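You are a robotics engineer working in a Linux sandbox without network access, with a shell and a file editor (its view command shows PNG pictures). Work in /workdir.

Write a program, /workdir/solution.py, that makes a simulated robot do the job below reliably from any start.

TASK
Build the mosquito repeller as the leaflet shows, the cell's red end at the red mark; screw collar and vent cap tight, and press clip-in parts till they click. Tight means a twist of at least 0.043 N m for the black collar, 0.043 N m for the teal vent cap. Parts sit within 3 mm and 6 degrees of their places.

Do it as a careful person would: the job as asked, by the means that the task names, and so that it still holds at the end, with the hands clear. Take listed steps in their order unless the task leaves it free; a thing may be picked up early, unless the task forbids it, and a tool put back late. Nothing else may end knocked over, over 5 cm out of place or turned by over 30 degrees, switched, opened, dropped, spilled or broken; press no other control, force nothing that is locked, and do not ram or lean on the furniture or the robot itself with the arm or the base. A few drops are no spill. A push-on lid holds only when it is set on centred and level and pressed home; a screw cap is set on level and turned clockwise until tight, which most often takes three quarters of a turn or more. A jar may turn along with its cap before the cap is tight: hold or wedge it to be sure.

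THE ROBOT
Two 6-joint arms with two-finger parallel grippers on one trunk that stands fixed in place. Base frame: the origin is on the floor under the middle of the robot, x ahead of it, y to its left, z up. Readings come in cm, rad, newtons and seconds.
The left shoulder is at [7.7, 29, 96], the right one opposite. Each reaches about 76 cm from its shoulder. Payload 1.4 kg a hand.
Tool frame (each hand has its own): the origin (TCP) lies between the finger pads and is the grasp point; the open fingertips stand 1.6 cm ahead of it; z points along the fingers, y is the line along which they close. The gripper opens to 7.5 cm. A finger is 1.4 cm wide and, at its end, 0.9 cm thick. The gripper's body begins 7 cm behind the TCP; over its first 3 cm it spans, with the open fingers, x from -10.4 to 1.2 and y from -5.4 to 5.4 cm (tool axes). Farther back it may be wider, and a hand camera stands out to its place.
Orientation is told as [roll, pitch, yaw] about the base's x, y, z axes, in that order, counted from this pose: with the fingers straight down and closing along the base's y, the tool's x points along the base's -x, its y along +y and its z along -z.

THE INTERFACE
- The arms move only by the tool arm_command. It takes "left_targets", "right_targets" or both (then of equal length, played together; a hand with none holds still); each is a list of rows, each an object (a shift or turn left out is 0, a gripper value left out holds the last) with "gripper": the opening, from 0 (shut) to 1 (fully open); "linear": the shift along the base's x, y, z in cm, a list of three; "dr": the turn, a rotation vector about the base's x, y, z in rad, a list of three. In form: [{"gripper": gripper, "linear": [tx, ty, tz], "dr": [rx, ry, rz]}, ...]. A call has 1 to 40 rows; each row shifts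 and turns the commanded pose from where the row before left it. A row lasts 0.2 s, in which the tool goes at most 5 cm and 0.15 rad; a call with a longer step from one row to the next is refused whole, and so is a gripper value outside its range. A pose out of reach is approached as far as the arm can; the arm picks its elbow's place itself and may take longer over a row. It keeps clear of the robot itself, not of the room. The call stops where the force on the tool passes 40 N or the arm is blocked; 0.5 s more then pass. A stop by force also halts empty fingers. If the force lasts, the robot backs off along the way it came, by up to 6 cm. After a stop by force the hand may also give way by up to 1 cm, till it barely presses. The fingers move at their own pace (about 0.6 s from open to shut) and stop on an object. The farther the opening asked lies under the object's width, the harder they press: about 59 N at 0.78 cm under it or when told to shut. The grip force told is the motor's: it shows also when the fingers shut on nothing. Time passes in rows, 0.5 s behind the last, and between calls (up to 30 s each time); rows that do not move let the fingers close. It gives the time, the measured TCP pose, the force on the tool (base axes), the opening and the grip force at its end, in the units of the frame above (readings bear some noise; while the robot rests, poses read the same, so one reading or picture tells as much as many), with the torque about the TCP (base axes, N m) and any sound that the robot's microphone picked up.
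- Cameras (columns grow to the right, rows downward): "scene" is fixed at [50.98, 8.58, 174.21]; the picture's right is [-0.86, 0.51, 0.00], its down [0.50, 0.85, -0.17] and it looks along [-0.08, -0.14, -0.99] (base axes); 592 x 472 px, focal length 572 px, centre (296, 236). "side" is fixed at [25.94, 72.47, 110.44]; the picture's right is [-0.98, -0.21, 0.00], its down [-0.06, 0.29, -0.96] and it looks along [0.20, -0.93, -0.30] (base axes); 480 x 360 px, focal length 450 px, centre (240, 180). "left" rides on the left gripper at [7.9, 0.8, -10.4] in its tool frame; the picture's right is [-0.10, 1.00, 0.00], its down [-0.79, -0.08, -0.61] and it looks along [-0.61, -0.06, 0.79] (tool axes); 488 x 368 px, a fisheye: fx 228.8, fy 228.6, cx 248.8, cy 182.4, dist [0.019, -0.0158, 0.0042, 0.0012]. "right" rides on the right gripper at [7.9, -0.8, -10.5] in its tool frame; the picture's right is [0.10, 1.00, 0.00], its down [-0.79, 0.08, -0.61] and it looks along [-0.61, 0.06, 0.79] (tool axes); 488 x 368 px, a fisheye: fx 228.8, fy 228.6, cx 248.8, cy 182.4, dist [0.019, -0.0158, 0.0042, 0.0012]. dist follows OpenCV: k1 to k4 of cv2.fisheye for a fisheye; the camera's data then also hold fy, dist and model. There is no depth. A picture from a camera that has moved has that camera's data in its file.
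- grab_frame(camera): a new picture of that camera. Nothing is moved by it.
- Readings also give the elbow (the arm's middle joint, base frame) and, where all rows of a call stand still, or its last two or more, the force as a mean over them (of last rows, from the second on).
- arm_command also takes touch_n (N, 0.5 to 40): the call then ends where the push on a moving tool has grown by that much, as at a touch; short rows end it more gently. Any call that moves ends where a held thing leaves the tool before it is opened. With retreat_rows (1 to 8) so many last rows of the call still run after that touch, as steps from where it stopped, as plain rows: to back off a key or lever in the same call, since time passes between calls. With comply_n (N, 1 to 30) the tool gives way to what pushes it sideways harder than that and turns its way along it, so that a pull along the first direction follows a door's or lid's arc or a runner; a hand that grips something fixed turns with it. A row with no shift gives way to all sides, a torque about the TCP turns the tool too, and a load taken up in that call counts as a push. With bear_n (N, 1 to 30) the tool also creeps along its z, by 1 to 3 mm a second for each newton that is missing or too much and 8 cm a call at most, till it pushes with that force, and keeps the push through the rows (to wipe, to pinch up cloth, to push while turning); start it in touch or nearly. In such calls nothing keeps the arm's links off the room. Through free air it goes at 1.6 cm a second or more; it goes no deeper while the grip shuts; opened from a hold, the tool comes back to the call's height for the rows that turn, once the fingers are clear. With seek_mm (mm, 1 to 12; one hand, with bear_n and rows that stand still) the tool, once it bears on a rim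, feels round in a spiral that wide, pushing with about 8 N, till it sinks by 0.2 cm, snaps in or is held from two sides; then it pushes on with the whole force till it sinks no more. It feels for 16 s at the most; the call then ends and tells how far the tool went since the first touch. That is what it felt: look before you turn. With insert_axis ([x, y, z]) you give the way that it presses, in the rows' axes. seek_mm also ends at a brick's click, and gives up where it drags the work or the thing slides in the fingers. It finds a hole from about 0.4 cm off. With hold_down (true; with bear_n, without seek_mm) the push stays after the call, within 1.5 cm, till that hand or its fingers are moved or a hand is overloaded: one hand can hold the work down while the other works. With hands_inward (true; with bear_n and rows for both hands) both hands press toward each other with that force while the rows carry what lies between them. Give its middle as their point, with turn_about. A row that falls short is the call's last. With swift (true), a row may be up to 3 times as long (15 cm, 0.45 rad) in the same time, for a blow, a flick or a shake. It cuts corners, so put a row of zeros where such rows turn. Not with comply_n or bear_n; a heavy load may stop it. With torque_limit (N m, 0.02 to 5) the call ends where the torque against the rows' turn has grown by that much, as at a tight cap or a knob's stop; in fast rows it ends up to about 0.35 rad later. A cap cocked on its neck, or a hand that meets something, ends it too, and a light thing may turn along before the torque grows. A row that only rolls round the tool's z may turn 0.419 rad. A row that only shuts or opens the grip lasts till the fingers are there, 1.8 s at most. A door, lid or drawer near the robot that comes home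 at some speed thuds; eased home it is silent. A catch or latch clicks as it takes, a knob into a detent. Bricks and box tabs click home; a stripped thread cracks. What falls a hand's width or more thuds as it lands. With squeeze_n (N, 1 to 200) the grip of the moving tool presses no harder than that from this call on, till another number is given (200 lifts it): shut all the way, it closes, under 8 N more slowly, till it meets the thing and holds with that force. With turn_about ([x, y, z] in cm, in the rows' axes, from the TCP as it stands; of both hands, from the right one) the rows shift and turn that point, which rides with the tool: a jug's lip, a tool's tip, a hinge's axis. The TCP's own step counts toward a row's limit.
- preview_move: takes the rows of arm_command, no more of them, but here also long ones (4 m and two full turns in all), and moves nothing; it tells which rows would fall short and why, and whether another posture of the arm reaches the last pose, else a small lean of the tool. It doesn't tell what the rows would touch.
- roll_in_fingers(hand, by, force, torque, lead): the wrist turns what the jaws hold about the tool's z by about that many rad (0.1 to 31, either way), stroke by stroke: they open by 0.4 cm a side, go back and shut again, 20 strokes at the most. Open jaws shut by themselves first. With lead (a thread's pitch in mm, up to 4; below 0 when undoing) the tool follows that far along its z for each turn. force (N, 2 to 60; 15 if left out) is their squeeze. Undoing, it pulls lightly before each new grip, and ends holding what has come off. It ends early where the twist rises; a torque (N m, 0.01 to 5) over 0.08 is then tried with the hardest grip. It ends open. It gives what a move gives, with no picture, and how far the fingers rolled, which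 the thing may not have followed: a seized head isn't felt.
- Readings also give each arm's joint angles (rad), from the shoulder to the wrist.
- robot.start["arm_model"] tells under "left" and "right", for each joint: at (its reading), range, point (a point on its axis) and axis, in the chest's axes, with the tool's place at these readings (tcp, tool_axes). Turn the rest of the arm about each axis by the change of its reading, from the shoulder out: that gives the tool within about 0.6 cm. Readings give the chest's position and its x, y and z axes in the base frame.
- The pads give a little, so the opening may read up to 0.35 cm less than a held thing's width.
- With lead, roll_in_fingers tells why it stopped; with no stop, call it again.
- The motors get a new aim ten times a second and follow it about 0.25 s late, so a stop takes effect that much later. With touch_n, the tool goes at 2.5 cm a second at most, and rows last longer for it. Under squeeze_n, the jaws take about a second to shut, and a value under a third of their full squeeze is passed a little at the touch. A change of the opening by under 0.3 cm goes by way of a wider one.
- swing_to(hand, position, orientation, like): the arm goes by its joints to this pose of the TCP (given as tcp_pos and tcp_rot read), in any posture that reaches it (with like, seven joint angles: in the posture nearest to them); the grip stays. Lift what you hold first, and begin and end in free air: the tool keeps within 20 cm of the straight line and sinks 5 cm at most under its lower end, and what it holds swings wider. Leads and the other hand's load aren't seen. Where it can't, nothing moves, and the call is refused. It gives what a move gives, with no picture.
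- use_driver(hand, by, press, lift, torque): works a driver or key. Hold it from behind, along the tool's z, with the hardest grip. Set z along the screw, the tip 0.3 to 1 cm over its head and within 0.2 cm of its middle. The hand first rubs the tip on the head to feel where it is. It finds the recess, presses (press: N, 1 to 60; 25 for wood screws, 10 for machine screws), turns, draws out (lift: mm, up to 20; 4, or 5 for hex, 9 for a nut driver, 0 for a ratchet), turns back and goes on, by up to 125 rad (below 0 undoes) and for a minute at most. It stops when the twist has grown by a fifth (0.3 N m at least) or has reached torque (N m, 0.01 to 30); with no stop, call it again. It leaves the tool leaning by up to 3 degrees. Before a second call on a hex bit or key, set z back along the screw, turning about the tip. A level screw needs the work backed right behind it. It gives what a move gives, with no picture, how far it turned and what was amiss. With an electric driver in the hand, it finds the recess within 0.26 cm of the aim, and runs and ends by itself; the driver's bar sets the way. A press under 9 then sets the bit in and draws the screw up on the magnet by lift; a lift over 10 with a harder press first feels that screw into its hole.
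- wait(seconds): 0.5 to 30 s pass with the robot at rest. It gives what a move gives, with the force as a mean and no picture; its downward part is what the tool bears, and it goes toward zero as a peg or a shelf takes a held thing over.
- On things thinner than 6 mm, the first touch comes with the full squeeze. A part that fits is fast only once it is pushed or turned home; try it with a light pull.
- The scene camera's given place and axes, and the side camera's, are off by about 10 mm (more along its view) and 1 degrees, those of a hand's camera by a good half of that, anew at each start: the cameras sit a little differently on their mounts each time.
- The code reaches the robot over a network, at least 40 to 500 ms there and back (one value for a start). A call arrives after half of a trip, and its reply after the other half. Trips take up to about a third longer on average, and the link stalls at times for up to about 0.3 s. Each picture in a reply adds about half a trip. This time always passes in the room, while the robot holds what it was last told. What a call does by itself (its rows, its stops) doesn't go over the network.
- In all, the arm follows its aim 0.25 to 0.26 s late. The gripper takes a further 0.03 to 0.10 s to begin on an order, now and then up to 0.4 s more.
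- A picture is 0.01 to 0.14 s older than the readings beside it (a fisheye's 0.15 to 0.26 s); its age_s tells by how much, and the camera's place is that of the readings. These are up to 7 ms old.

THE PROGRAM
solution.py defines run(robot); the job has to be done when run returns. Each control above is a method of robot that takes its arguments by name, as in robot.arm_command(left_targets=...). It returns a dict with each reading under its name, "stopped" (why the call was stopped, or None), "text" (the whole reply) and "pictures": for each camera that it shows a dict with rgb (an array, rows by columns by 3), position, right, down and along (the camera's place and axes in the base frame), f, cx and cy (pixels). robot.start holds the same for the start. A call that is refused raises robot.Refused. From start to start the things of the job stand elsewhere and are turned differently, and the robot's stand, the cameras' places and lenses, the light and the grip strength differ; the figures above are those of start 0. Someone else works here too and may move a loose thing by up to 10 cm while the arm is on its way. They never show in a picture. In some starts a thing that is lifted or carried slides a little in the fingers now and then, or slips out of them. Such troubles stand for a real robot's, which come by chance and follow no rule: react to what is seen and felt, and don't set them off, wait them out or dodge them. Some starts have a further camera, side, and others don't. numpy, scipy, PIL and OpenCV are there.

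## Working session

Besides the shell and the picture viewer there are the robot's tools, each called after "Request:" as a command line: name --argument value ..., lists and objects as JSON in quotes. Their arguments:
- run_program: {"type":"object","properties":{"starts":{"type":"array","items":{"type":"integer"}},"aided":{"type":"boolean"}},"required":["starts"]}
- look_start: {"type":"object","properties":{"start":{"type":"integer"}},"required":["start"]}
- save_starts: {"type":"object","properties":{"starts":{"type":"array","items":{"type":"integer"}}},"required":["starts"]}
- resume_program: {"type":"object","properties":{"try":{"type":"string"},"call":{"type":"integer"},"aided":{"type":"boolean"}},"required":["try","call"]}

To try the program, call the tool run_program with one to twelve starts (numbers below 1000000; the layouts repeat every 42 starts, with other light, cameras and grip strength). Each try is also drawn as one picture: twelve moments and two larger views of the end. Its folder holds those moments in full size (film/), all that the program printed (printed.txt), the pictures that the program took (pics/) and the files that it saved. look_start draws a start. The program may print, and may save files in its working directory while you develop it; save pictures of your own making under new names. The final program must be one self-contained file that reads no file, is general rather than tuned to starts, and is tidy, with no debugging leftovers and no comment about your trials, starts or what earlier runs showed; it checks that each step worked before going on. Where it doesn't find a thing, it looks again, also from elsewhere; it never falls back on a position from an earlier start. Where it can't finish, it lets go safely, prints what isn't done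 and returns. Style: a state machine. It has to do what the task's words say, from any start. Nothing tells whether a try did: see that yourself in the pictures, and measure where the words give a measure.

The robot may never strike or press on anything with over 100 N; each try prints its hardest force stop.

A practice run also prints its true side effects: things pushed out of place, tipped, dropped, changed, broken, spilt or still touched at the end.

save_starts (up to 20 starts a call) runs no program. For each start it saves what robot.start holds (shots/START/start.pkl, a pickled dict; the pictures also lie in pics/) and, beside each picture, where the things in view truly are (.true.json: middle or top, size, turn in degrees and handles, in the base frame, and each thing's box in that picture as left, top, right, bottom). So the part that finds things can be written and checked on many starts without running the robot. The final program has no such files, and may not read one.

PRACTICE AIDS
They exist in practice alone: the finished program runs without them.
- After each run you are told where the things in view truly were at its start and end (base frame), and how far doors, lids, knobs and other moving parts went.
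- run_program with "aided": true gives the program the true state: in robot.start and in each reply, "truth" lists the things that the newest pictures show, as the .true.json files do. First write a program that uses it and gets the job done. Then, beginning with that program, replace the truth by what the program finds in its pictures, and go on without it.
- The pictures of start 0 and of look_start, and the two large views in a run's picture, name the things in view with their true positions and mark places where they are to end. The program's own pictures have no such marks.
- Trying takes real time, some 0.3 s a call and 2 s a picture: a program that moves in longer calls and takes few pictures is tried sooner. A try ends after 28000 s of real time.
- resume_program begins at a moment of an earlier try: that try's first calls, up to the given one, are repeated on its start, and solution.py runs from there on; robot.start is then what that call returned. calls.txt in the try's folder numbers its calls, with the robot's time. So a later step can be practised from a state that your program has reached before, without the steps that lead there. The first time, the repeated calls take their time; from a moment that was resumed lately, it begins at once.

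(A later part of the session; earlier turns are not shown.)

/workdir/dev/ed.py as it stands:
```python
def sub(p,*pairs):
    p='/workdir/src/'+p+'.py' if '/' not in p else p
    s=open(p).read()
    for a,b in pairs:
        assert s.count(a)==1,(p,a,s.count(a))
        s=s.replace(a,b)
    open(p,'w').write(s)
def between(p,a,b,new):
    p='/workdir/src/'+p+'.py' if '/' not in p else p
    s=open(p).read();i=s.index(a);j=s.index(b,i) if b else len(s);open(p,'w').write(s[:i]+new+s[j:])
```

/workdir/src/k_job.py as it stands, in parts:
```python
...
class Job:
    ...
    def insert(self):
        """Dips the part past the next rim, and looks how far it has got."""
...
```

Request:
run_program --starts '[43,78,45,51,67,103,125,89,86,162,135,145]' --aided true

```text
start 43: the program ran to its end; ended at 246 s after 110 calls; force stops 0; side effects: none; picture: runs/025_start43/film.png
truly, at the start (base frame, cm): weighted heater foot middle [34.1, 18.2, 76.6], turned 111.0 degrees; green heater cell middle [44.8, -23.5, 77.1], turned -90.0 degrees; amber refill middle [27.5, 4.6, 77.7], turned -18.0 degrees; beige wick middle [46.0, -17.0, 79.4], turned -90.0 degrees; teal cell cover middle [37.3, -33.5, 75.9], turned 108.0 degrees; white wick holder middle [48.9, 10.0, 75.7], turned -8.0 degrees; black collar middle [30.5, -13.5, 77.5], turned 90.0 degrees; white heater shell middle [46.8, -9.7, 80.1], turned -165.0 degrees; brown heating ring middle [38.8, -10.7, 77.1], turned -90.0 degrees; teal vent cap middle [37.2, -0.6, 77.6], turned -147.0 degrees; orange button cap middle [43.1, 5.8, 75.8], turned 127.0 degrees; green lamp lens middle [46.5, -30.8, 75.8], turned 176.0 degrees; grey parts pad middle [38.8, -12.5, 75.7], turned -90.0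 degrees; mosquito repeller leaflet middle [61.5, -3.0, 88.3], turned -90.0 degrees
truly, at the end (base frame, cm): weighted heater foot middle [34.1, 18.2, 76.6], turned 111.0 degrees; green heater cell middle [33.3, 20.3, 77.4], turned 111.0 degrees; amber refill middle [27.5, 4.6, 77.7], turned -18.0 degrees; beige wick middle [46.0, -17.0, 79.4], turned -90.0 degrees; teal cell cover middle [37.3, -33.5, 75.9], turned 108.0 degrees; white wick holder middle [48.9, 10.0, 75.7], turned -8.0 degrees; black collar middle [30.5, -13.5, 77.5], turned 90.0 degrees; white heater shell middle [46.8, -9.7, 80.1], turned -165.0 degrees; brown heating ring middle [38.8, -10.7, 77.1], turned -90.0 degrees; teal vent cap middle [37.2, -0.6, 77.6], turned -147.0 degrees; orange button cap middle [43.1, 5.8, 75.8], turned 127.0 degrees; green lamp lens middle [46.5, -30.8, 75.8], turned 176.0 degrees; grey parts pad middle [38.8, -12.5, 75.7], turned -90.0 degrees; mosquito repeller leaflet middle [61.5, -3.0, 88.3], turned -90.0 degrees

start 78: the program ran to its end; ended at 267 s after 117 calls; force stops 0; side effects: none; picture: runs/025_start78/film.png
truly, at the start (base frame, cm): weighted heater foot middle [34.4, 18.7, 76.6], turned 85.0 degrees; green heater cell middle [39.8, -23.5, 77.1], turned -90.0 degrees; amber refill middle [41.0, -10.7, 79.1], turned -90.0 degrees; beige wick middle [41.0, -17.0, 79.4], turned -90.0 degrees; teal cell cover middle [28.3, -23.5, 76.8], turned -90.0 degrees; white wick holder middle [29.7, 5.3, 75.7], turned -21.0 degrees; black collar middle [28.7, -18.1, 77.5], turned 62.0 degrees; white heater shell middle [41.0, -2.7, 80.1], turned -90.0 degrees; brown heating ring middle [33.8, -10.7, 77.1], turned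 -90.0 degrees; teal vent cap middle [26.6, -8.3, 77.6], turned -64.0 degrees; orange button cap middle [34.1, 7.3, 75.8], turned -165.0 degrees; green lamp lens middle [34.3, -30.2, 75.8], turned -73.0 degrees; grey parts pad middle [33.8, -12.5, 75.7], turned -90.0 degrees; mosquito repeller leaflet middle [56.5, -3.0, 88.3], turned -90.0 degrees
truly, at the end (base frame, cm): weighted heater foot middle [34.4, 18.7, 76.6], turned 85.0 degrees; green heater cell middle [34.6, 20.9, 77.8], turned 87.0 degrees; amber refill middle [41.0, -10.7, 79.1], turned -90.0 degrees; beige wick middle [41.0, -17.0, 79.4], turned -90.0 degrees; teal cell cover middle [28.3, -23.5, 76.8], turned -90.0 degrees; white wick holder middle [29.7, 5.3, 75.7], turned -21.0 degrees; black collar middle [28.7, -18.1, 77.5], turned 62.0 degrees; white heater shell middle [41.0, -2.7, 80.1], turned -90.0 degrees; brown heating ring middle [33.8, -10.7, 77.1], turned -90.0 degrees; teal vent cap middle [27.8, -13.6, 77.6], turned -61.0 degrees; orange button cap middle [34.1, 7.3, 75.8], turned -165.0 degrees; green lamp lens middle [34.3, -30.2, 75.8], turned -73.0 degrees; mosquito repeller leaflet middle [56.5, -3.0, 88.3], turned -90.0 degrees; grey parts pad middle [33.8, -12.5, 75.7], turned -90.0 degrees

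start 45: the program ran to its end; ended at 332 s after 139 calls; force stops 0; side effects: none; picture: runs/025_start45/film.png
truly, at the start (base frame, cm): weighted heater foot middle [56.0, 18.1, 76.6], turned -162.0 degrees; green heater cell middle [59.8, -23.5, 77.1], turned -90.0 degrees; amber refill middle [59.1, -9.8, 79.1], turned -167.0 degrees; beige wick middle [61.0, -17.0, 79.4], turned -90.0 degrees; teal cell cover middle [56.3, -35.1, 75.9], turned 133.0 degrees; white wick holder middle [44.1, 10.9, 75.7], turned 30.0 degrees; black collar middle [50.6, -18.9, 77.5], turned 158.0 degrees; white heater shell middle [60.4, 1.7, 80.1], turned -141.0 degrees; brown heating ring middle [53.8, -10.7, 77.1], turned -90.0 degrees; teal vent cap middle [50.8, 4.8, 76.2], turned -25.0 degrees; orange button cap middle [46.3, -10.7, 76.6], turned -90.0 degrees; green lamp lens middle [40.6, -23.6, 75.6], turned -90.0 degrees; grey parts pad middle [53.8, -12.5, 75.7], turned -90.0 degrees
truly, at the end (base frame, cm): weighted heater foot middle [56.0, 18.1, 76.6], turned -162.0 degrees; green heater cell middle [53.9, 17.5, 77.4], turned -163.0 degrees; amber refill middle [59.1, -9.8, 79.1], turned -167.0 degrees; beige wick middle [61.0, -17.0, 79.4], turned -90.0 degrees; teal cell cover middle [56.3, -35.1, 75.9], turned 133.0 degrees; white wick holder middle [44.1, 10.9, 75.7], turned 30.0 degrees; black collar middle [50.6, -18.9, 77.5], turned 158.0 degrees; white heater shell middle [60.4, 1.7, 80.1], turned -141.0 degrees; brown heating ring middle [53.8, -10.7, 77.1], turned -90.0 degrees; teal vent cap middle [50.8, 4.8, 76.2], turned -25.0 degrees; orange button cap middle [46.3, -10.7, 76.6], turned -90.0 degrees; green lamp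 lens middle [40.6, -23.6, 75.6], turned -90.0 degrees; mosquito repeller leaflet middle [76.5, -3.0, 88.3], turned -90.0 degrees; grey parts pad middle [53.8, -12.5, 75.7], turned -90.0 degrees

start 51: the program ran to its end; ended at 255 s after 126 calls; force stops 0; side effects: none; picture: runs/025_start51/film.png
truly, at the start (base frame, cm): weighted heater foot middle [37.1, 27.6, 76.6], turned 157.0 degrees; green heater cell middle [49.8, -13.5, 77.1], turned -90.0 degrees; amber refill middle [49.7, 26.9, 77.7], turned -17.0 degrees; beige wick middle [51.0, -7.0, 79.4], turned -90.0 degrees; teal cell cover middle [38.3, -13.5, 76.8], turned -90.0 degrees; white wick holder middle [52.5, 18.7, 75.7], turned 158.0 degrees; black collar middle [36.1, -20.7, 76.1], turned 172.0 degrees; white heater shell middle [49.6, 3.7, 80.1], turned -156.0 degrees; brown heating ring middle [35.0, 13.4, 76.3], turned -149.0 degrees; teal vent cap middle [42.9, 13.3, 77.1], turned -30.0 degrees; orange button cap middle [49.1, 15.3, 75.8], turned -21.0 degrees; green lamp lens middle [39.2, -24.7, 75.8], turned 120.0 degrees; grey parts pad middle [43.8, -2.5, 75.7], turned -90.0 degrees; mosquito repeller leaflet middle [66.5, 7.0, 88.3], turned -90.0 degrees
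truly, at the end (base frame, cm): weighted heater foot middle [37.1, 27.6, 76.6], turned 157.0 degrees; green heater cell middle [35.1, 28.4, 77.4], turned 157.0 degrees; amber refill middle [49.7, 26.9, 77.7], turned -17.0 degrees; beige wick middle [51.0, -7.0, 79.4], turned -90.0 degrees; teal cell cover middle [38.3, -13.5, 76.8], turned -90.0 degrees; white wick holder middle [52.5, 18.7, 75.7], turned 158.0 degrees; black collar middle [36.1, -20.7, 76.1], turned 172.0 degrees; white heater shell middle [49.6, 3.7, 80.1], turned -156.0 degrees; brown heating ring middle [35.0, 13.4, 76.3], turned -149.0 degrees; teal vent cap middle [42.9, 13.3, 77.1], turned -30.0 degrees; orange button cap middle [49.1, 15.3, 75.8], turned -21.0 degrees; green lamp lens middle [39.2, -24.7, 75.8], turned 120.0 degrees; grey parts pad middle [43.8, -2.5, 75.7], turned -90.0 degrees; mosquito repeller leaflet middle [66.5, 7.0, 88.3], turned -90.0 degrees

start 67: the program ran to its end; ended at 296 s after 126 calls; force stops 0; side effects: none; picture: runs/025_start67/film.png
truly, at the start (base frame, cm): weighted heater foot middle [51.9, 21.4, 76.6], turned -98.0 degrees; green heater cell middle [54.8, -18.5, 77.1], turned -90.0 degrees; amber refill middle [41.7, -0.3, 79.1], turned -91.0 degrees; beige wick middle [56.0, -12.0, 79.4], turned -90.0 degrees; teal cell cover middle [43.8, -30.6, 75.9], turned 69.0 degrees; white wick holder middle [37.9, 17.4, 75.7], turned 77.0 degrees; black collar middle [51.5, -10.3, 77.5], turned 158.0 degrees; white heater shell middle [59.4, 12.2, 78.7], turned -180.0 degrees; brown heating ring middle [46.9, 8.7, 76.1], turned -62.0 degrees; teal vent cap middle [52.3, -0.5, 77.6], turned 161.0 degrees; orange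 button cap middle [41.6, 17.6, 75.8], turned -105.0 degrees; green lamp lens middle [37.1, -16.9, 76.5], turned -134.0 degrees; grey parts pad middle [48.8, -7.5, 75.7], turned -90.0 degrees; mosquito repeller leaflet middle [71.5, 2.0, 88.3], turned -90.0 degrees
truly, at the end (base frame, cm): weighted heater foot middle [51.9, 21.4, 76.6], turned -98.0 degrees; green heater cell middle [51.6, 19.3, 77.4], turned -99.0 degrees; amber refill middle [41.7, -0.3, 79.1], turned -91.0 degrees; beige wick middle [56.0, -12.0, 79.4], turned -90.0 degrees; teal cell cover middle [43.8, -30.6, 75.9], turned 69.0 degrees; white wick holder middle [37.9, 17.4, 75.7], turned 77.0 degrees; black collar middle [51.5, -10.3, 77.5], turned 158.0 degrees; white heater shell middle [59.4, 12.2, 78.7], turned -180.0 degrees; brown heating ring middle [46.9, 8.7, 76.1], turned -62.0 degrees; teal vent cap middle [52.3, -0.5, 77.6], turned 161.0 degrees; orange button cap middle [41.6, 17.6, 75.8], turned -105.0 degrees; green lamp lens middle [35.2, -16.9, 75.7], turned -90.0 degrees; mosquito repeller leaflet middle [71.5, 2.0, 88.3], turned -90.0 degrees; grey parts pad middle [48.8, -7.5, 75.7], turned -90.0 degrees; black comb middle [92.6, 9.8, 75.5], turned -95.0 degrees; slim white toothbrush carton middle [93.9, 15.3, 76.2], turned -91.0 degrees

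start 103: the program ran to its end; ended at 219 s after 103 calls; force stops 0; side effects: none; picture: runs/025_start103/film.png
truly, at the start (base frame, cm): weighted heater foot middle [33.3, 14.6, 76.6], turned -133.0 degrees; green heater cell middle [39.8, -23.5, 77.1], turned -90.0 degrees; amber refill middle [39.1, -11.0, 79.1], turned 135.0 degrees; beige wick middle [41.0, -17.0, 79.4], turned -90.0 degrees; teal cell cover middle [26.7, -32.2, 75.9], turned -96.0 degrees; white wick holder middle [26.3, -2.7, 76.5], turned -90.0 degrees; black collar middle [33.9, -26.5, 77.5], turned -93.0 degrees; white heater shell middle [41.0, -2.7, 80.1], turned -90.0 degrees; brown heating ring middle [20.4, -9.8, 76.4], turned -93.0 degrees; teal vent cap middle [32.2, -8.6, 77.6], turned 92.0 degrees; orange button cap middle [26.3, -10.7, 76.6], turned -90.0 degrees; green lamp lens middle [36.2, -35.1, 75.8], turned 160.0 degrees; grey parts pad middle [33.8, -12.5, 75.7], turned -90.0 degrees; mosquito repeller leaflet middle [56.5, -3.0, 88.3], turned -90.0 degrees
truly, at the end (base frame, cm): weighted heater foot middle [33.3, 14.6, 76.6], turned -133.0 degrees; green heater cell middle [39.8, -23.5, 77.1], turned -90.0 degrees; amber refill middle [35.7, 17.2, 79.7], turned -133.0 degrees; beige wick middle [41.0, -17.0, 79.4], turned -90.0 degrees; teal cell cover middle [26.7, -32.2, 75.9], turned -96.0 degrees; white wick holder middle [26.3, -2.7, 76.5], turned -90.0 degrees; black collar middle [33.9, -26.5, 77.5], turned -93.0 degrees; white heater shell middle [41.0, -2.7, 80.1], turned -90.0 degrees; brown heating ring middle [20.4, -9.8, 76.4], turned -93.0 degrees; teal vent cap middle [32.2, -8.6, 77.6], turned 92.0 degrees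; orange button cap middle [26.3, -10.7, 76.6], turned -90.0 degrees; green lamp lens middle [36.2, -35.1, 75.8], turned 160.0 degrees; mosquito repeller leaflet middle [56.5, -3.0, 88.3], turned -90.0 degrees; grey parts pad middle [33.8, -12.5, 75.7], turned -90.0 degrees

start 125: the program ran to its end; ended at 143 s after 70 calls; force stops 0; side effects: none; picture: runs/025_start125/film.png
truly, at the start (base frame, cm): weighted heater foot middle [32.9, 20.3, 76.6], turned 91.0 degrees; green heater cell middle [44.8, -18.5, 77.1], turned -90.0 degrees; amber refill middle [37.7, 3.8, 79.1], turned -67.0 degrees; beige wick middle [46.0, -12.0, 79.4], turned -90.0 degrees; teal cell cover middle [33.3, -18.5, 76.8], turned -90.0 degrees; white wick holder middle [33.4, 9.4, 75.7], turned -75.0 degrees; black collar middle [43.4, -27.3, 76.1], turned 93.0 degrees; white heater shell middle [44.7, 3.5, 80.1], turned -179.0 degrees; brown heating ring middle [44.7, 17.2, 76.1], turned -135.0 degrees; teal vent cap middle [45.6, 10.8, 76.2], turned -90.0 degrees; orange button cap middle [31.3, -5.7, 76.6], turned -90.0 degrees; green lamp lens middle [39.0, -30.3, 75.8], turned -2.0 degrees; grey parts pad middle [38.8, -7.5, 75.7], turned -90.0 degrees; mosquito repeller leaflet middle [61.5, 2.0, 88.3], turned -90.0 degrees
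truly, at the end (base frame, cm): weighted heater foot middle [32.9, 20.3, 76.6], turned 91.0 degrees; green heater cell middle [44.8, -18.5, 77.1], turned -90.0 degrees; amber refill middle [33.0, 16.7, 79.7], turned 91.0 degrees; beige wick middle [46.0, -12.0, 79.4], turned -90.0 degrees; teal cell cover middle [33.3, -18.5, 76.8], turned -90.0 degrees; white wick holder middle [33.4, 9.4, 75.7], turned -75.0 degrees; black collar middle [43.4, -27.3, 76.1], turned 93.0 degrees; white heater shell middle [44.7, 3.5, 80.1], turned -179.0 degrees; brown heating ring middle [44.7, 17.2, 76.1], turned -135.0 degrees; teal vent cap middle [45.6, 10.8, 76.2], turned -90.0 degrees; orange button cap middle [31.3, -5.7, 76.6], turned -90.0 degrees; green lamp lens middle [39.0, -30.3, 75.8], turned -2.0 degrees; grey parts pad middle [38.8, -7.5, 75.7], turned -90.0 degrees; mosquito repeller leaflet middle [61.5, 2.0, 88.3], turned -90.0 degrees

start 89: the program ran to its end; ended at 250 s after 103 calls; force stops 0; side effects: none; picture: runs/025_start89/film.png
truly, at the start (base frame, cm): weighted heater foot middle [41.3, 23.0, 76.6], turned -173.0 degrees; green heater cell middle [49.8, -18.5, 77.1], turned -90.0 degrees; amber refill middle [44.7, 13.3, 76.5], turned -1.0 degrees; beige wick middle [51.0, -12.0, 79.4], turned -90.0 degrees; teal cell cover middle [32.4, -20.5, 76.1], turned 17.0 degrees; white wick holder middle [36.3, 2.3, 76.5], turned -90.0 degrees; black collar middle [52.4, -25.0, 76.3], turned -178.0 degrees; white heater shell middle [52.1, 10.2, 78.7], turned -167.0 degrees; brown heating ring middle [43.8, -5.7, 77.1], turned -90.0 degrees; teal vent cap middle [33.2, -5.1, 77.6], turned -121.0 degrees; orange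 button cap middle [36.6, 10.8, 75.8], turned -87.0 degrees; green lamp lens middle [37.5, -27.7, 75.8], turned -171.0 degrees; grey parts pad middle [43.8, -7.5, 75.7], turned -90.0 degrees; mosquito repeller leaflet middle [66.5, 2.0, 88.3], turned -90.0 degrees
truly, at the end (base frame, cm): weighted heater foot middle [41.3, 23.0, 76.6], turned -173.0 degrees; green heater cell middle [49.8, -18.5, 77.1], turned -90.0 degrees; amber refill middle [44.9, 23.4, 79.7], turned 7.0 degrees; beige wick middle [51.0, -12.0, 79.4], turned -90.0 degrees; teal cell cover middle [32.4, -20.5, 76.1], turned 17.0 degrees; white wick holder middle [36.3, 2.3, 76.5], turned -90.0 degrees; black collar middle [52.4, -25.0, 76.3], turned -178.0 degrees; white heater shell middle [52.1, 10.2, 78.7], turned -167.0 degrees; brown heating ring middle [43.8, -5.7, 77.1], turned -90.0 degrees; teal vent cap middle [33.2, -5.1, 77.6], turned -121.0 degrees; orange button cap middle [36.6, 10.8, 75.8], turned -87.0 degrees; green lamp lens middle [37.5, -27.7, 75.8], turned -171.0 degrees; mosquito repeller leaflet middle [66.5, 2.0, 88.3], turned -90.0 degrees; grey parts pad middle [43.8, -7.5, 75.7], turned -90.0 degrees

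start 86: the program ran to its end; ended at 301 s after 144 calls; force stops 0; side effects: none; picture: runs/025_start86/film.png
truly, at the start (base frame, cm): weighted heater foot middle [41.9, 23.5, 76.6], turned -66.0 degrees; green heater cell middle [44.8, -18.5, 77.1], turned -90.0 degrees; amber refill middle [46.0, -5.7, 79.1], turned -90.0 degrees; beige wick middle [46.0, -12.0, 79.4], turned -90.0 degrees; teal cell cover middle [33.3, -18.5, 76.8], turned -90.0 degrees; white wick holder middle [26.1, 0.1, 75.8], turned 94.0 degrees; black collar middle [32.8, -25.1, 76.1], turned 96.0 degrees; white heater shell middle [46.8, 1.4, 80.1], turned -124.0 degrees; brown heating ring middle [30.4, 23.9, 76.1], turned -168.0 degrees; teal vent cap middle [35.0, 8.4, 77.1], turned 0.0 degrees; orange button cap middle [30.1, 18.6, 75.8], turned 86.0 degrees; green lamp lens middle [38.2, -28.5, 75.8], turned 55.0 degrees; grey parts pad middle [38.8, -7.5, 75.7], turned -90.0 degrees; mosquito repeller leaflet middle [61.5, 2.0, 88.3], turned -90.0 degrees
truly, at the end (base frame, cm): weighted heater foot middle [41.9, 23.5, 76.6], turned -66.0 degrees; green heater cell middle [44.8, -18.5, 77.1], turned -90.0 degrees; amber refill middle [40.5, 26.8, 79.7], turned -67.0 degrees; beige wick middle [46.0, -12.0, 79.4], turned -90.0 degrees; teal cell cover middle [33.3, -18.5, 76.8], turned -90.0 degrees; white wick holder middle [26.1, 0.1, 75.8], turned 94.0 degrees; black collar middle [32.8, -25.1, 76.1], turned 96.0 degrees; white heater shell middle [46.8, 1.4, 80.1], turned -124.0 degrees; brown heating ring middle [30.4, 23.9, 76.1], turned -168.0 degrees; teal vent cap middle [35.0, 8.4, 77.1], turned 0.0 degrees; orange button cap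 middle [30.1, 18.6, 75.8], turned 86.0 degrees; green lamp lens middle [38.2, -28.5, 75.8], turned 55.0 degrees; mosquito repeller leaflet middle [61.5, 2.0, 88.3], turned -90.0 degrees; grey parts pad middle [38.8, -7.5, 75.7], turned -90.0 degrees

start 162: the program ran to its end; ended at 222 s after 91 calls; force stops 0; side effects: none; picture: runs/025_start162/film.png
truly, at the start (base frame, cm): weighted heater foot middle [34.4, 18.7, 76.6], turned 85.0 degrees; green heater cell middle [39.8, -23.5, 77.1], turned -90.0 degrees; amber refill middle [41.0, -10.7, 79.1], turned -90.0 degrees; beige wick middle [41.0, -17.0, 79.4], turned -90.0 degrees; teal cell cover middle [28.3, -23.5, 76.8], turned -90.0 degrees; white wick holder middle [29.7, 5.3, 75.7], turned -21.0 degrees; black collar middle [28.7, -18.1, 77.5], turned 62.0 degrees; white heater shell middle [41.0, -2.7, 80.1], turned -90.0 degrees; brown heating ring middle [33.8, -10.7, 77.1], turned -90.0 degrees; teal vent cap middle [26.6, -8.3, 77.6], turned -64.0 degrees; orange button cap middle [34.1, 7.3, 75.8], turned -165.0 degrees; green lamp lens middle [34.3, -30.2, 75.8], turned -73.0 degrees; grey parts pad middle [33.8, -12.5, 75.7], turned -90.0 degrees; mosquito repeller leaflet middle [56.5, -3.0, 88.3], turned -90.0 degrees
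truly, at the end (base frame, cm): weighted heater foot middle [34.4, 18.7, 76.6], turned 85.0 degrees; green heater cell middle [39.8, -23.5, 77.1], turned -90.0 degrees; amber refill middle [34.1, 15.1, 79.7], turned 86.0 degrees; beige wick middle [41.0, -17.0, 79.4], turned -90.0 degrees; teal cell cover middle [28.3, -23.5, 76.8], turned -90.0 degrees; white wick holder middle [29.7, 5.3, 75.7], turned -21.0 degrees; black collar middle [28.7, -18.1, 77.5], turned 62.0 degrees; white heater shell middle [41.0, -2.7, 80.1], turned -90.0 degrees; brown heating ring middle [33.8, -10.7, 77.1], turned -90.0 degrees; teal vent cap middle [26.6, -8.3, 77.6], turned -64.0 degrees; orange button cap middle [34.1, 7.3, 75.8], turned -165.0 degrees; green lamp lens middle [34.3, -30.2, 75.8], turned -73.0 degrees; mosquito repeller leaflet middle [56.5, -3.0, 88.3], turned -90.0 degrees; grey parts pad middle [33.8, -12.5, 75.7], turned -90.0 degrees

start 135: the program ran to its end; ended at 155 s after 73 calls; force stops 0; side effects: none; picture: runs/025_start135/film.png
truly, at the start (base frame, cm): weighted heater foot middle [37.1, 27.6, 76.6], turned 157.0 degrees; green heater cell middle [49.8, -13.5, 77.1], turned -90.0 degrees; amber refill middle [49.7, 26.9, 77.7], turned -17.0 degrees; beige wick middle [51.0, -7.0, 79.4], turned -90.0 degrees; teal cell cover middle [38.3, -13.5, 76.8], turned -90.0 degrees; white wick holder middle [52.5, 18.7, 75.7], turned 158.0 degrees; black collar middle [36.1, -20.7, 76.1], turned 172.0 degrees; white heater shell middle [49.6, 3.7, 80.1], turned -156.0 degrees; brown heating ring middle [35.0, 13.4, 76.3], turned -149.0 degrees; teal vent cap middle [42.9, 13.3, 77.1], turned -30.0 degrees; orange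 button cap middle [49.1, 15.3, 75.8], turned -21.0 degrees; green lamp lens middle [39.2, -24.7, 75.8], turned 120.0 degrees; grey parts pad middle [43.8, -2.5, 75.7], turned -90.0 degrees; mosquito repeller leaflet middle [66.5, 7.0, 88.3], turned -90.0 degrees
truly, at the end (base frame, cm): weighted heater foot middle [37.1, 27.6, 76.6], turned 157.0 degrees; green heater cell middle [49.8, -13.5, 77.1], turned -90.0 degrees; amber refill middle [40.4, 26.2, 79.7], turned 157.0 degrees; beige wick middle [51.0, -7.0, 79.4], turned -90.0 degrees; teal cell cover middle [38.3, -13.5, 76.8], turned -90.0 degrees; white wick holder middle [52.5, 18.7, 75.7], turned 158.0 degrees; black collar middle [36.1, -20.7, 76.1], turned 172.0 degrees; white heater shell middle [49.6, 3.7, 80.1], turned -156.0 degrees; brown heating ring middle [35.0, 13.4, 76.3], turned -149.0 degrees; teal vent cap middle [42.9, 13.3, 77.1], turned -30.0 degrees; orange button cap middle [49.1, 15.3, 75.8], turned -21.0 degrees; green lamp lens middle [39.2, -24.7, 75.8], turned 120.0 degrees; grey parts pad middle [43.8, -2.5, 75.7], turned -90.0 degrees; mosquito repeller leaflet middle [66.5, 7.0, 88.3], turned -90.0 degrees

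start 145: the program ran to its end; ended at 244 s after 106 calls; force stops 0; side effects: none; picture: runs/025_start145/film.png
truly, at the start (base frame, cm): weighted heater foot middle [33.3, 14.6, 76.6], turned -133.0 degrees; green heater cell middle [39.8, -23.5, 77.1], turned -90.0 degrees; amber refill middle [39.1, -11.0, 79.1], turned 135.0 degrees; beige wick middle [41.0, -17.0, 79.4], turned -90.0 degrees; teal cell cover middle [26.7, -32.2, 75.9], turned -96.0 degrees; white wick holder middle [26.3, -2.7, 76.5], turned -90.0 degrees; black collar middle [33.9, -26.5, 77.5], turned -93.0 degrees; white heater shell middle [41.0, -2.7, 80.1], turned -90.0 degrees; brown heating ring middle [20.4, -9.8, 76.4], turned -93.0 degrees; teal vent cap middle [32.2, -8.6, 77.6], turned 92.0 degrees; orange button cap middle [26.3, -10.7, 76.6], turned -90.0 degrees; green lamp lens middle [36.2, -35.1, 75.8], turned 160.0 degrees; grey parts pad middle [33.8, -12.5, 75.7], turned -90.0 degrees; mosquito repeller leaflet middle [56.5, -3.0, 88.3], turned -90.0 degrees
truly, at the end (base frame, cm): weighted heater foot middle [33.3, 14.6, 76.6], turned -133.0 degrees; green heater cell middle [39.8, -23.5, 77.1], turned -90.0 degrees; amber refill middle [35.7, 17.2, 79.7], turned -133.0 degrees; beige wick middle [41.0, -17.0, 79.4], turned -90.0 degrees; teal cell cover middle [26.7, -32.2, 75.9], turned -96.0 degrees; white wick holder middle [26.3, -2.7, 76.5], turned -90.0 degrees; black collar middle [33.9, -26.5, 77.5], turned -93.0 degrees; white heater shell middle [41.0, -2.7, 80.1], turned -90.0 degrees; brown heating ring middle [20.4, -9.8, 76.4], turned -93.0 degrees; teal vent cap middle [32.2, -8.6, 77.6], turned 92.0 degrees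; orange button cap middle [26.3, -10.7, 76.6], turned -90.0 degrees; green lamp lens middle [36.2, -35.1, 75.8], turned 160.0 degrees; mosquito repeller leaflet middle [56.5, -3.0, 88.3], turned -90.0 degrees; grey parts pad middle [33.8, -12.5, 75.7], turned -90.0 degrees
```

```bash
cd /workdir; cat runs/025_start43/log.txt | cut -c1-160; for s in 78 45 51 67 103 125 89 86 162 135 145; do echo == $s; grep -v '^ *File\|^    \|Traceback' runs/025_start$s/log.txt | cut -c1-130 | tail -n +2; done
```

```text
SURVEY #0
  search button 0.65 [0.4 1.2 0.6] tilt 90/0 yaw -23/127.0
PICK #33 cell right stop tilt=0 5.42
PICK #59 cell left final tilt=0 1.97
CAUGHT #88 [0.1 1.0 8.2] r1.2/1.0 err [0.1 0.7 0.3] t90 2.19 0.12 z2.1-4.3 t90 y1
RELEASE #105 [0.4 0.6 3.0] r1.1/0.8 err [1.0 0.4 0.0] t89 2.25 -0.01 z1.6-3.8 t90 y1
een_home([bench.look(self.hand, self.name)])
                 ~~~~~~~~~~~~~~^^^^^^^^^^^^^^^^^^^^^^^^^^^^^^^^^^^^
  File "/tmp/_joined.py", line 2225, in seen_home
    seen, rise = self.bench.measure(self.name, views)
                 ~~~~~~~~~~~~~~~~~~^^^^^^^^^^^^^^^^^^
  File "/workdir/dev/devrun.py", line 76, in measure
    t,e=_measure(b,name,views);P('  seen',name,len(views),t.rating,'rise',e,true_rel(name)[10+len(name):]);return t,e
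        ~~~~~~~~^^^^^^^^^^^^^^
  File "/tmp/_joined.py", line 1764, in measure
    best = fits[fits[1].rating > fits[0].rating + 0.15]
           ~~~~^^^^^^^^^^^^^^^^^^^^^^^^^^^^^^^^^^^^^^^^
TypeError: list indices must be integers or slices, not numpy.bool

== 78
PICK #33 cell right stop tilt=0 4.94
PICK #58 cell left final tilt=0 1.54
no longer in its place: vent cap
RECOVER #62
PICK #77 cell left final tilt=0 1.54
RELEASE #112 [0.1 0.1 4.4] r1.2/0.9 err [0.5 0.4 -1.5] t88 2.21 -0.01 z1.7-4.4 t86 y2
een_home([bench.look(self.hand, self.name)])
TypeError: list indices must be integers or slices, not numpy.bool

== 45
PICK #34 cell right stop tilt=20 9.36
PICK #64 cell left final tilt=20 5.30
CAUGHT #108 [0.9 -0.7 7.2] r0.9/0.9 err [-0.2 -0.6 -0.8] t88 2.28 -0.11 z1.9-4.6 t89 y0
RELEASE #134 [0.6 -1.7 3.8] r0.9/0.8 err [1.1 -1.2 -0.1] t90 2.18 -0.08 z1.5-4.2 t91 y-2
een_home([bench.look(self.hand, self.name)])
TypeError: list indices must be integers or slices, not numpy.bool

== 51
  search foot 0.63 [0.7 3.2 0.1] tilt 0/0 yaw 157/157.0
  search refill 0.46 [0.4 1.7 0.0] tilt 0/0 yaw -19/-17.0
  search ring 0.41 [-1.5 3.0 1.0] tilt 90/33 yaw 44/-149.0
PICK #33 cell right stop tilt=11 5.39
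there is no free way for the right hand
RECOVER #33
PICK #42 cell right stop tilt=11 5.39
PICK #66 cell left final tilt=0 1.81
CAUGHT #99 [1.3 2.0 7.2] r1.1/1.0 err [-1.5 0.4 -1.9] t89 2.35 0.35 z2.0-4.6 t90 y0
RELEASE #121 [1.0 -0.1 3.5] r1.1/0.9 err [-1.3 0.2 -0.6] t89 2.34 0.12 z1.4-4.1 t91 y1
een_home([bench.look(self.hand, self.name)])
TypeError: list indices must be integers or slices, not numpy.bool

== 67
  search shell 0.54 [0.3 -6.1 1.4] tilt 90/90 yaw -180/-180.0
  search lens 0.70 [84.9 -152.2 -7.0] tilt 0/7 yaw -132/-134.0
PICK #34 cell right stop tilt=20 6.89
PICK #64 cell left final tilt=0 1.71
CAUGHT #91 [-0.7 -0.2 8.3] r1.1/1.0 err [1.4 -0.7 -0.6] t91 2.11 0.09 z2.3-4.3 t91 y-1
RELEASE #121 [-0.2 -1.4 3.4] r1.0/1.0 err [1.7 0.0 -0.5] t91 2.22 0.01 z1.8-3.7 t90 y-1
een_home([bench.look(self.hand, self.name)])
TypeError: list indices must be integers or slices, not numpy.bool

== 103
  search refill 0.81 [-0.0 0.1 0.2] tilt 0/0 yaw -47/135.0
  search ring 0.58 [-4.1 0.3 -0.1] tilt 90/90 yaw -9/-93.0
  search refill 0.78 [-0.0 0.3 0.5] tilt 0/0 yaw -45/135.0
PICK #33 refill right stop tilt=0 3.71
PICK #57 refill left final tilt=0 0.45
CAUGHT #80 [0.5 -1.7 10.8] r1.2/0.9 err [0.7 -0.0 -0.4] t2 -3.54 -0.02 z3.1-8.5 t0 y1
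RELEASE #98 [0.4 -1.6 0.7] r1.2/0.7 err [-0.2 -0.1 0.4] t0 -3.54 -0.16 z2.0-7.5 t1 y0
een_home([bench.look(self.hand, self.name)])
TypeError: list indices must be integers or slices, not numpy.bool

== 125
PICK #32 refill left final tilt=0 0.88
RELEASE #65 [0.4 1.3 0.6] r1.2/0.4 err [1.1 0.7 0.4] t1 -3.60 -0.04 z2.0-7.4 t1 y0
een_home([bench.look(self.hand, self.name)])
TypeError: list indices must be integers or slices, not numpy.bool

== 89
  search cover 1.17 [-0.1 -0.4 0.6] tilt 27/35 yaw 18/17.0
PICK #32 refill left stop tilt=20 6.90
  search refill 0.83 [0.0 -0.2 0.4] tilt 0/0 yaw -23/157.0
PICK #63 refill left final tilt=0 0.39
RELEASE #98 [0.0 1.3 0.7] r1.3/0.5 err [0.4 0.6 0.6] t0 -3.62 0.04 z2.0-7.5 t1 y-180
een_home([bench.look(self.hand, self.name)])
TypeError: list indices must be integers or slices, not numpy.bool

== 86
  search foot 1.07 [1.3 2.8 0.4] tilt 0/0 yaw -66/-66.0
  search holder 0.56 [-1.5 -1.8 0.1] tilt 90/68 yaw 87/94.0
PICK #33 refill left final tilt=20 4.13
CAUGHT #59 [0.5 -0.5 9.5] r1.0/0.9 err [-1.3 -0.4 -1.5] t0 -3.62 -0.03 z3.0-8.5 t0 y-1
CAUGHT #65 [0.1 -0.2 11.6] r1.0/0.9 err [0.7 -0.6 -0.3] t1 -3.49 0.02 z3.1-8.6 t0 y-1
CAUGHT #82 [0.1 0.8 11.4] r1.0/0.8 err [0.3 -1.0 0.5] t1 -3.54 0.15 z3.1-8.6 t0 y-1
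CAUGHT #108 [-0.0 0.2 11.6] r1.0/0.9 err [0.7 -0.3 0.6] t0 -3.49 0.02 z3.1-8.6 t0 y-1
CAUGHT #113 [1.3 -0.2 12.1] r1.0/0.9 err [0.8 -1.1 0.2] t1 -3.36 0.07 z3.2-8.6 t0 y-1
RELEASE #139 [-0.7 -0.6 -0.5] r1.1/0.7 err [0.2 -1.3 -0.4] t1 -3.58 0.06 z2.0-7.4 t0 y-1
een_home([bench.look(self.hand, self.name)])
TypeError: list indices must be integers or slices, not numpy.bool

== 162
PICK #33 refill right stop tilt=0 3.66
PICK #59 refill left final tilt=0 0.31
RELEASE #86 [0.2 1.4 0.5] r1.3/0.3 err [0.6 0.6 0.5] t1 -3.61 -0.01 z2.0-7.5 t1 y1
een_home([bench.look(self.hand, self.name)])
TypeError: list indices must be integers or slices, not numpy.bool

== 135
  search refill 0.46 [1.5 1.4 0.0] tilt 0/0 yaw -18/-17.0
PICK #32 refill left final tilt=0 0.31
RELEASE #68 [0.5 -0.2 -0.7] r1.2/0.5 err [-0.1 -0.6 -0.8] t1 -3.58 -0.00 z2.0-7.4 t0 y0
een_home([bench.look(self.hand, self.name)])
TypeError: list indices must be integers or slices, not numpy.bool

== 145
  search refill 0.84 [-0.1 -0.0 0.1] tilt 0/0 yaw -46/135.0
  search ring 0.55 [-4.2 0.4 -0.2] tilt 90/90 yaw -175/-93.0
  search refill 0.74 [-0.2 0.2 0.5] tilt 0/0 yaw -46/135.0
PICK #33 refill right stop tilt=0 3.73
PICK #58 refill left final tilt=0 0.45
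CAUGHT #89 [0.2 -1.0 10.5] r1.3/1.0 err [-0.9 -0.0 -0.6] t1 -3.54 -0.16 z3.1-8.5 t0 y0
RELEASE #101 [0.1 -1.1 0.5] r1.3/0.7 err [0.3 0.1 0.3] t1 -3.54 -0.02 z2.0-7.4 t0 y0
een_home([bench.look(self.hand, self.name)])
TypeError: list indices must be integers or slices, not numpy.bool
```

```bash
cd /workdir && export OMP_NUM_THREADS=1 && cat > /tmp/e.py <<'EOF'
import sys;sys.path.insert(0,'/workdir/dev')
from ed import *
sub('j_bench',('best = fits[fits[1].rating > fits[0].rating + 0.15]','best = fits[1] if fits[1].rating > fits[0].rating + 0.15 else fits[0]'))
EOF
python3 /tmp/e.py; cat dev/rp.py; python3 dev/rp.py 025_start86 left 62-110 | cut -c1-150; head -c 600 runs/025_start86/calls.txt
```

```text
"""rp.py RUN hand a-b c-d : compact replies"""
import re,sys
run,h=sys.argv[1:3];rs=[range(int(a),int(b)+1) for a,b in (x.split('-') for x in sys.argv[3:])]
for l in open(f'/workdir/runs/{run}/replies.txt'):
    p=l.strip().split(' | ');n=int(p[0])
    if any(n in r for r in rs):
        print(n,p[1][:5],p[2][:70] if p[1] not in('swing_to','wait','grab_frame') and p[2]!='{}' else '',*[x.replace(h+'_','').strip()[:130] for x in p[3:] if x.startswith(h+'_') and not re.search('rot|grasp',x) or not re.match('left|right|clock|stopped: None',x)])
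62 arm_c  tcp_pos: [40.6, 26.88, 81.37] ft_force: [-4.3, 0.3, 5.5] ft_torque: [-0.07, -0.05, 0.01] gripper_width: 2.97
63 arm_c  tcp_pos: [40.62, 26.9, 81.4] ft_force: [-2.6, -0.3, -0.4] ft_torque: [-0.07, -0.06, 0.0] gripper_width: 2.97
64 wait  tcp_pos: [40.62, 26.9, 81.4] ft_force: [-1.4, -0.1, -0.7] mean force: [-1.58, -0.16, 0.07] ft_torque: [0.05, -0.05, -0.02] gripper_width: 2.9
65 grab_  taken
66 arm_c  tcp_pos: [40.8, 26.95, 81.59] ft_force: [1.8, -0.9, -0.6] ft_torque: [0.03, 0.03, -0.01] gripper_width: 2.97
67 arm_c  tcp_pos: [40.83, 27.0, 81.65] ft_force: [-0.8, -0.3, -1.4] ft_torque: [0.03, -0.02, 0.02] gripper_width: 2.97
68 arm_c  tcp_pos: [40.75, 26.92, 81.67] ft_force: [-0.4, -0.1, -1.4] ft_torque: [0.03, -0.01, 0.0] gripper_width: 2.97
69 arm_c  tcp_pos: [40.75, 26.93, 81.67] ft_force: [0.3, 0.4, -1.0] ft_torque: [0.05, 0.0, 0.05] gripper_width: 2.97
70 arm_c  tcp_pos: [40.76, 26.93, 81.67] ft_force: [1.0, -0.1, -0.5] ft_torque: [0.02, 0.03, 0.01] gripper_width: 2.97
71 arm_c  tcp_pos: [40.76, 26.92, 81.68] ft_force: [0.2, -0.2, -0.2] ft_torque: [0.01, 0.03, -0.01] gripper_width: 2.97
72 wait  tcp_pos: [40.76, 26.92, 81.68] ft_force: [1.7, -0.1, -1.2] mean force: [0.92, -0.3, -0.35] ft_torque: [0.02, 0.05, 0.01] gripper_width: 2.97
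73 grab_  taken
74 arm_c  tcp_pos: [40.78, 26.93, 81.68] ft_force: [0.0, -0.2, -1.4] ft_torque: [0.02, 0.0, 0.02] gripper_width: 2.97
75 arm_c  tcp_pos: [40.79, 26.94, 81.69] ft_force: [-0.2, -0.3, -1.5] ft_torque: [0.07, 0.03, -0.01] gripper_width: 2.97
76 arm_c  tcp_pos: [40.8, 26.92, 81.7] ft_force: [1.1, -0.1, -0.8] ft_torque: [0.05, 0.01, -0.02] gripper_width: 2.97
77 arm_c  tcp_pos: [40.8, 26.97, 81.68] ft_force: [-0.2, -1.1, -0.8] ft_torque: [0.02, 0.04, 0.05] gripper_width: 2.95
78 arm_c  tcp_pos: [40.84, 26.92, 81.69] ft_force: [0.6, -0.1, -0.5] ft_torque: [0.04, 0.02, 0.01] gripper_width: 2.95
79 arm_c  tcp_pos: [40.7, 26.94, 81.35] ft_force: [-5.6, 1.5, 4.3] ft_torque: [-0.11, -0.08, 0.0] gripper_width: 2.95
80 arm_c  tcp_pos: [40.72, 26.98, 81.39] ft_force: [-1.0, -1.1, -0.2] ft_torque: [0.02, -0.07, 0.03] gripper_width: 2.95
81 wait  tcp_pos: [40.72, 26.98, 81.4] ft_force: [-0.3, -0.7, 0.9] mean force: [-0.73, -0.66, -0.28] ft_torque: [0.05, -0.05, 0.02] gripper_width: 2.9
82 grab_  taken
83 arm_c  tcp_pos: [40.81, 26.92, 81.75] ft_force: [-0.5, -0.8, -1.8] ft_torque: [0.03, -0.02, 0.02] gripper_width: 2.95
84 arm_c  tcp_pos: [40.94, 26.91, 82.02] ft_force: [1.3, -0.5, -1.0] ft_torque: [0.03, -0.01, 0.01] gripper_width: 2.95
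85 arm_c  tcp_pos: [40.98, 26.81, 81.97] ft_force: [2.8, -0.7, -0.4] ft_torque: [0.03, 0.0, 0.0] gripper_width: 2.95
86 arm_c  tcp_pos: [40.8, 26.74, 81.96] ft_force: [-2.1, -0.1, -1.9] ft_torque: [-0.02, -0.07, 0.01] gripper_width: 2.95
87 arm_c  tcp_pos: [40.93, 26.76, 81.95] ft_force: [-1.9, 0.0, -0.3] ft_torque: [0.0, -0.01, 0.05] gripper_width: 2.95
88 arm_c  tcp_pos: [40.79, 26.76, 81.96] ft_force: [-1.1, 0.2, -1.2] ft_torque: [0.04, 0.01, -0.02] gripper_width: 2.95
89 wait  tcp_pos: [40.79, 26.76, 81.96] ft_force: [-0.4, -0.4, -1.7] mean force: [-0.92, 0.02, -0.86] ft_torque: [0.03, 0.01, 0.03] gripper_width: 2.9
90 grab_  taken
91 arm_c  tcp_pos: [40.94, 26.78, 81.96] ft_force: [-0.5, 0.1, -0.9] ft_torque: [-0.01, 0.03, -0.01] gripper_width: 2.95
92 arm_c  tcp_pos: [40.94, 26.85, 81.97] ft_force: [0.8, 0.1, 0.3] ft_torque: [0.01, 0.05, -0.02] gripper_width: 2.95
93 arm_c  tcp_pos: [40.86, 26.86, 81.95] ft_force: [-0.7, 0.6, -0.5] ft_torque: [0.02, 0.01, 0.02] gripper_width: 2.95
94 arm_c  tcp_pos: [40.87, 26.91, 81.96] ft_force: [-0.8, -0.8, -0.4] ft_torque: [0.03, 0.01, 0.03] gripper_width: 2.95
95 arm_c  tcp_pos: [40.88, 26.87, 81.96] ft_force: [-0.3, -1.2, -0.8] ft_torque: [0.05, 0.03, 0.02] gripper_width: 2.95
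96 arm_c  tcp_pos: [40.89, 26.84, 81.97] ft_force: [-0.8, -1.0, -0.9] ft_torque: [0.03, 0.0, -0.03] gripper_width: 2.95
97 wait  tcp_pos: [40.9, 26.88, 81.97] ft_force: [-0.8, 0.2, -0.1] mean force: [-0.38, -0.21, -0.58] ft_torque: [0.0, 0.01, -0.01] gripper_width: 2.95
98 grab_  taken
99 arm_c  tcp_pos: [40.91, 26.91, 81.98] ft_force: [-3.0, -0.7, -1.4] ft_torque: [0.03, -0.04, 0.02] gripper_width: 2.95
100 arm_c  tcp_pos: [40.85, 26.84, 81.98] ft_force: [-0.1, -0.3, -0.2] ft_torque: [0.02, 0.01, 0.02] gripper_width: 2.95
101 arm_c  tcp_pos: [40.98, 26.8, 82.03] ft_force: [-0.1, 0.5, -0.5] ft_torque: [-0.01, 0.04, -0.03] gripper_width: 2.95
102 arm_c  tcp_pos: [40.98, 26.75, 82.04] ft_force: [-2.8, -0.5, -1.1] ft_torque: [0.01, -0.03, -0.01] gripper_width: 2.95
103 arm_c  tcp_pos: [40.89, 26.75, 82.02] ft_force: [-0.5, -0.3, -1.3] ft_torque: [-0.02, 0.0, -0.04] gripper_width: 2.95
104 arm_c  tcp_pos: [40.91, 26.77, 82.02] ft_force: [-1.1, 0.6, -0.7] ft_torque: [0.0, 0.01, 0.02] gripper_width: 2.95
105 arm_c  tcp_pos: [40.62, 26.83, 81.36] ft_force: [-5.3, 1.0, 5.1] ft_torque: [-0.11, -0.08, 0.0] gripper_width: 2.95
106 arm_c  tcp_pos: [40.67, 26.92, 81.4] ft_force: [-0.7, -0.5, -0.6] ft_torque: [-0.01, -0.04, 0.01] gripper_width: 2.95
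107 wait  tcp_pos: [40.67, 26.92, 81.4] ft_force: [-0.6, -0.7, -0.6] mean force: [-0.35, -0.26, -0.34] ft_torque: [0.02, -0.01, 0.0] gripper_width: 2.
108 grab_  taken
109 arm_c  tcp_pos: [40.81, 26.79, 81.77] ft_force: [-0.2, -0.7, -0.3] ft_torque: [0.06, 0.08, 0.0] gripper_width: 2.95
110 arm_c  tcp_pos: [40.65, 26.81, 81.4] ft_force: [-5.3, -0.3, 5.1] ft_torque: [-0.04, -0.07, 0.0] gripper_width: 2.95
1 7.2 s arm_command
2 9.5 s arm_command
3 10.7 s wait
4 10.9 s grab_frame
5 15.4 s arm_command
6 16.6 s wait
7 16.8 s grab_frame
8 22.0 s arm_command
9 23.2 s wait
10 23.4 s grab_frame
11 26.5 s arm_command
12 27.8 s wait
13 27.9 s grab_frame
14 32.1 s arm_command
15 37.8 s arm_command
16 39.0 s wait
17 39.2 s grab_frame
18 43.0 s arm_command
19 44.2 s wait
20 44.4 s grab_frame
21 48.6 s arm_command
22 49.8 s wait
23 50.0 s grab_frame
24 53.5 s arm_command
25 54.6 s wait
26 54.9 s grab_frame
27 77.4 s arm_command
28 82.3 s arm_command
29 83.7 s wait
30 83.9 s grab_frame
31 88.7 s arm_command
3
```

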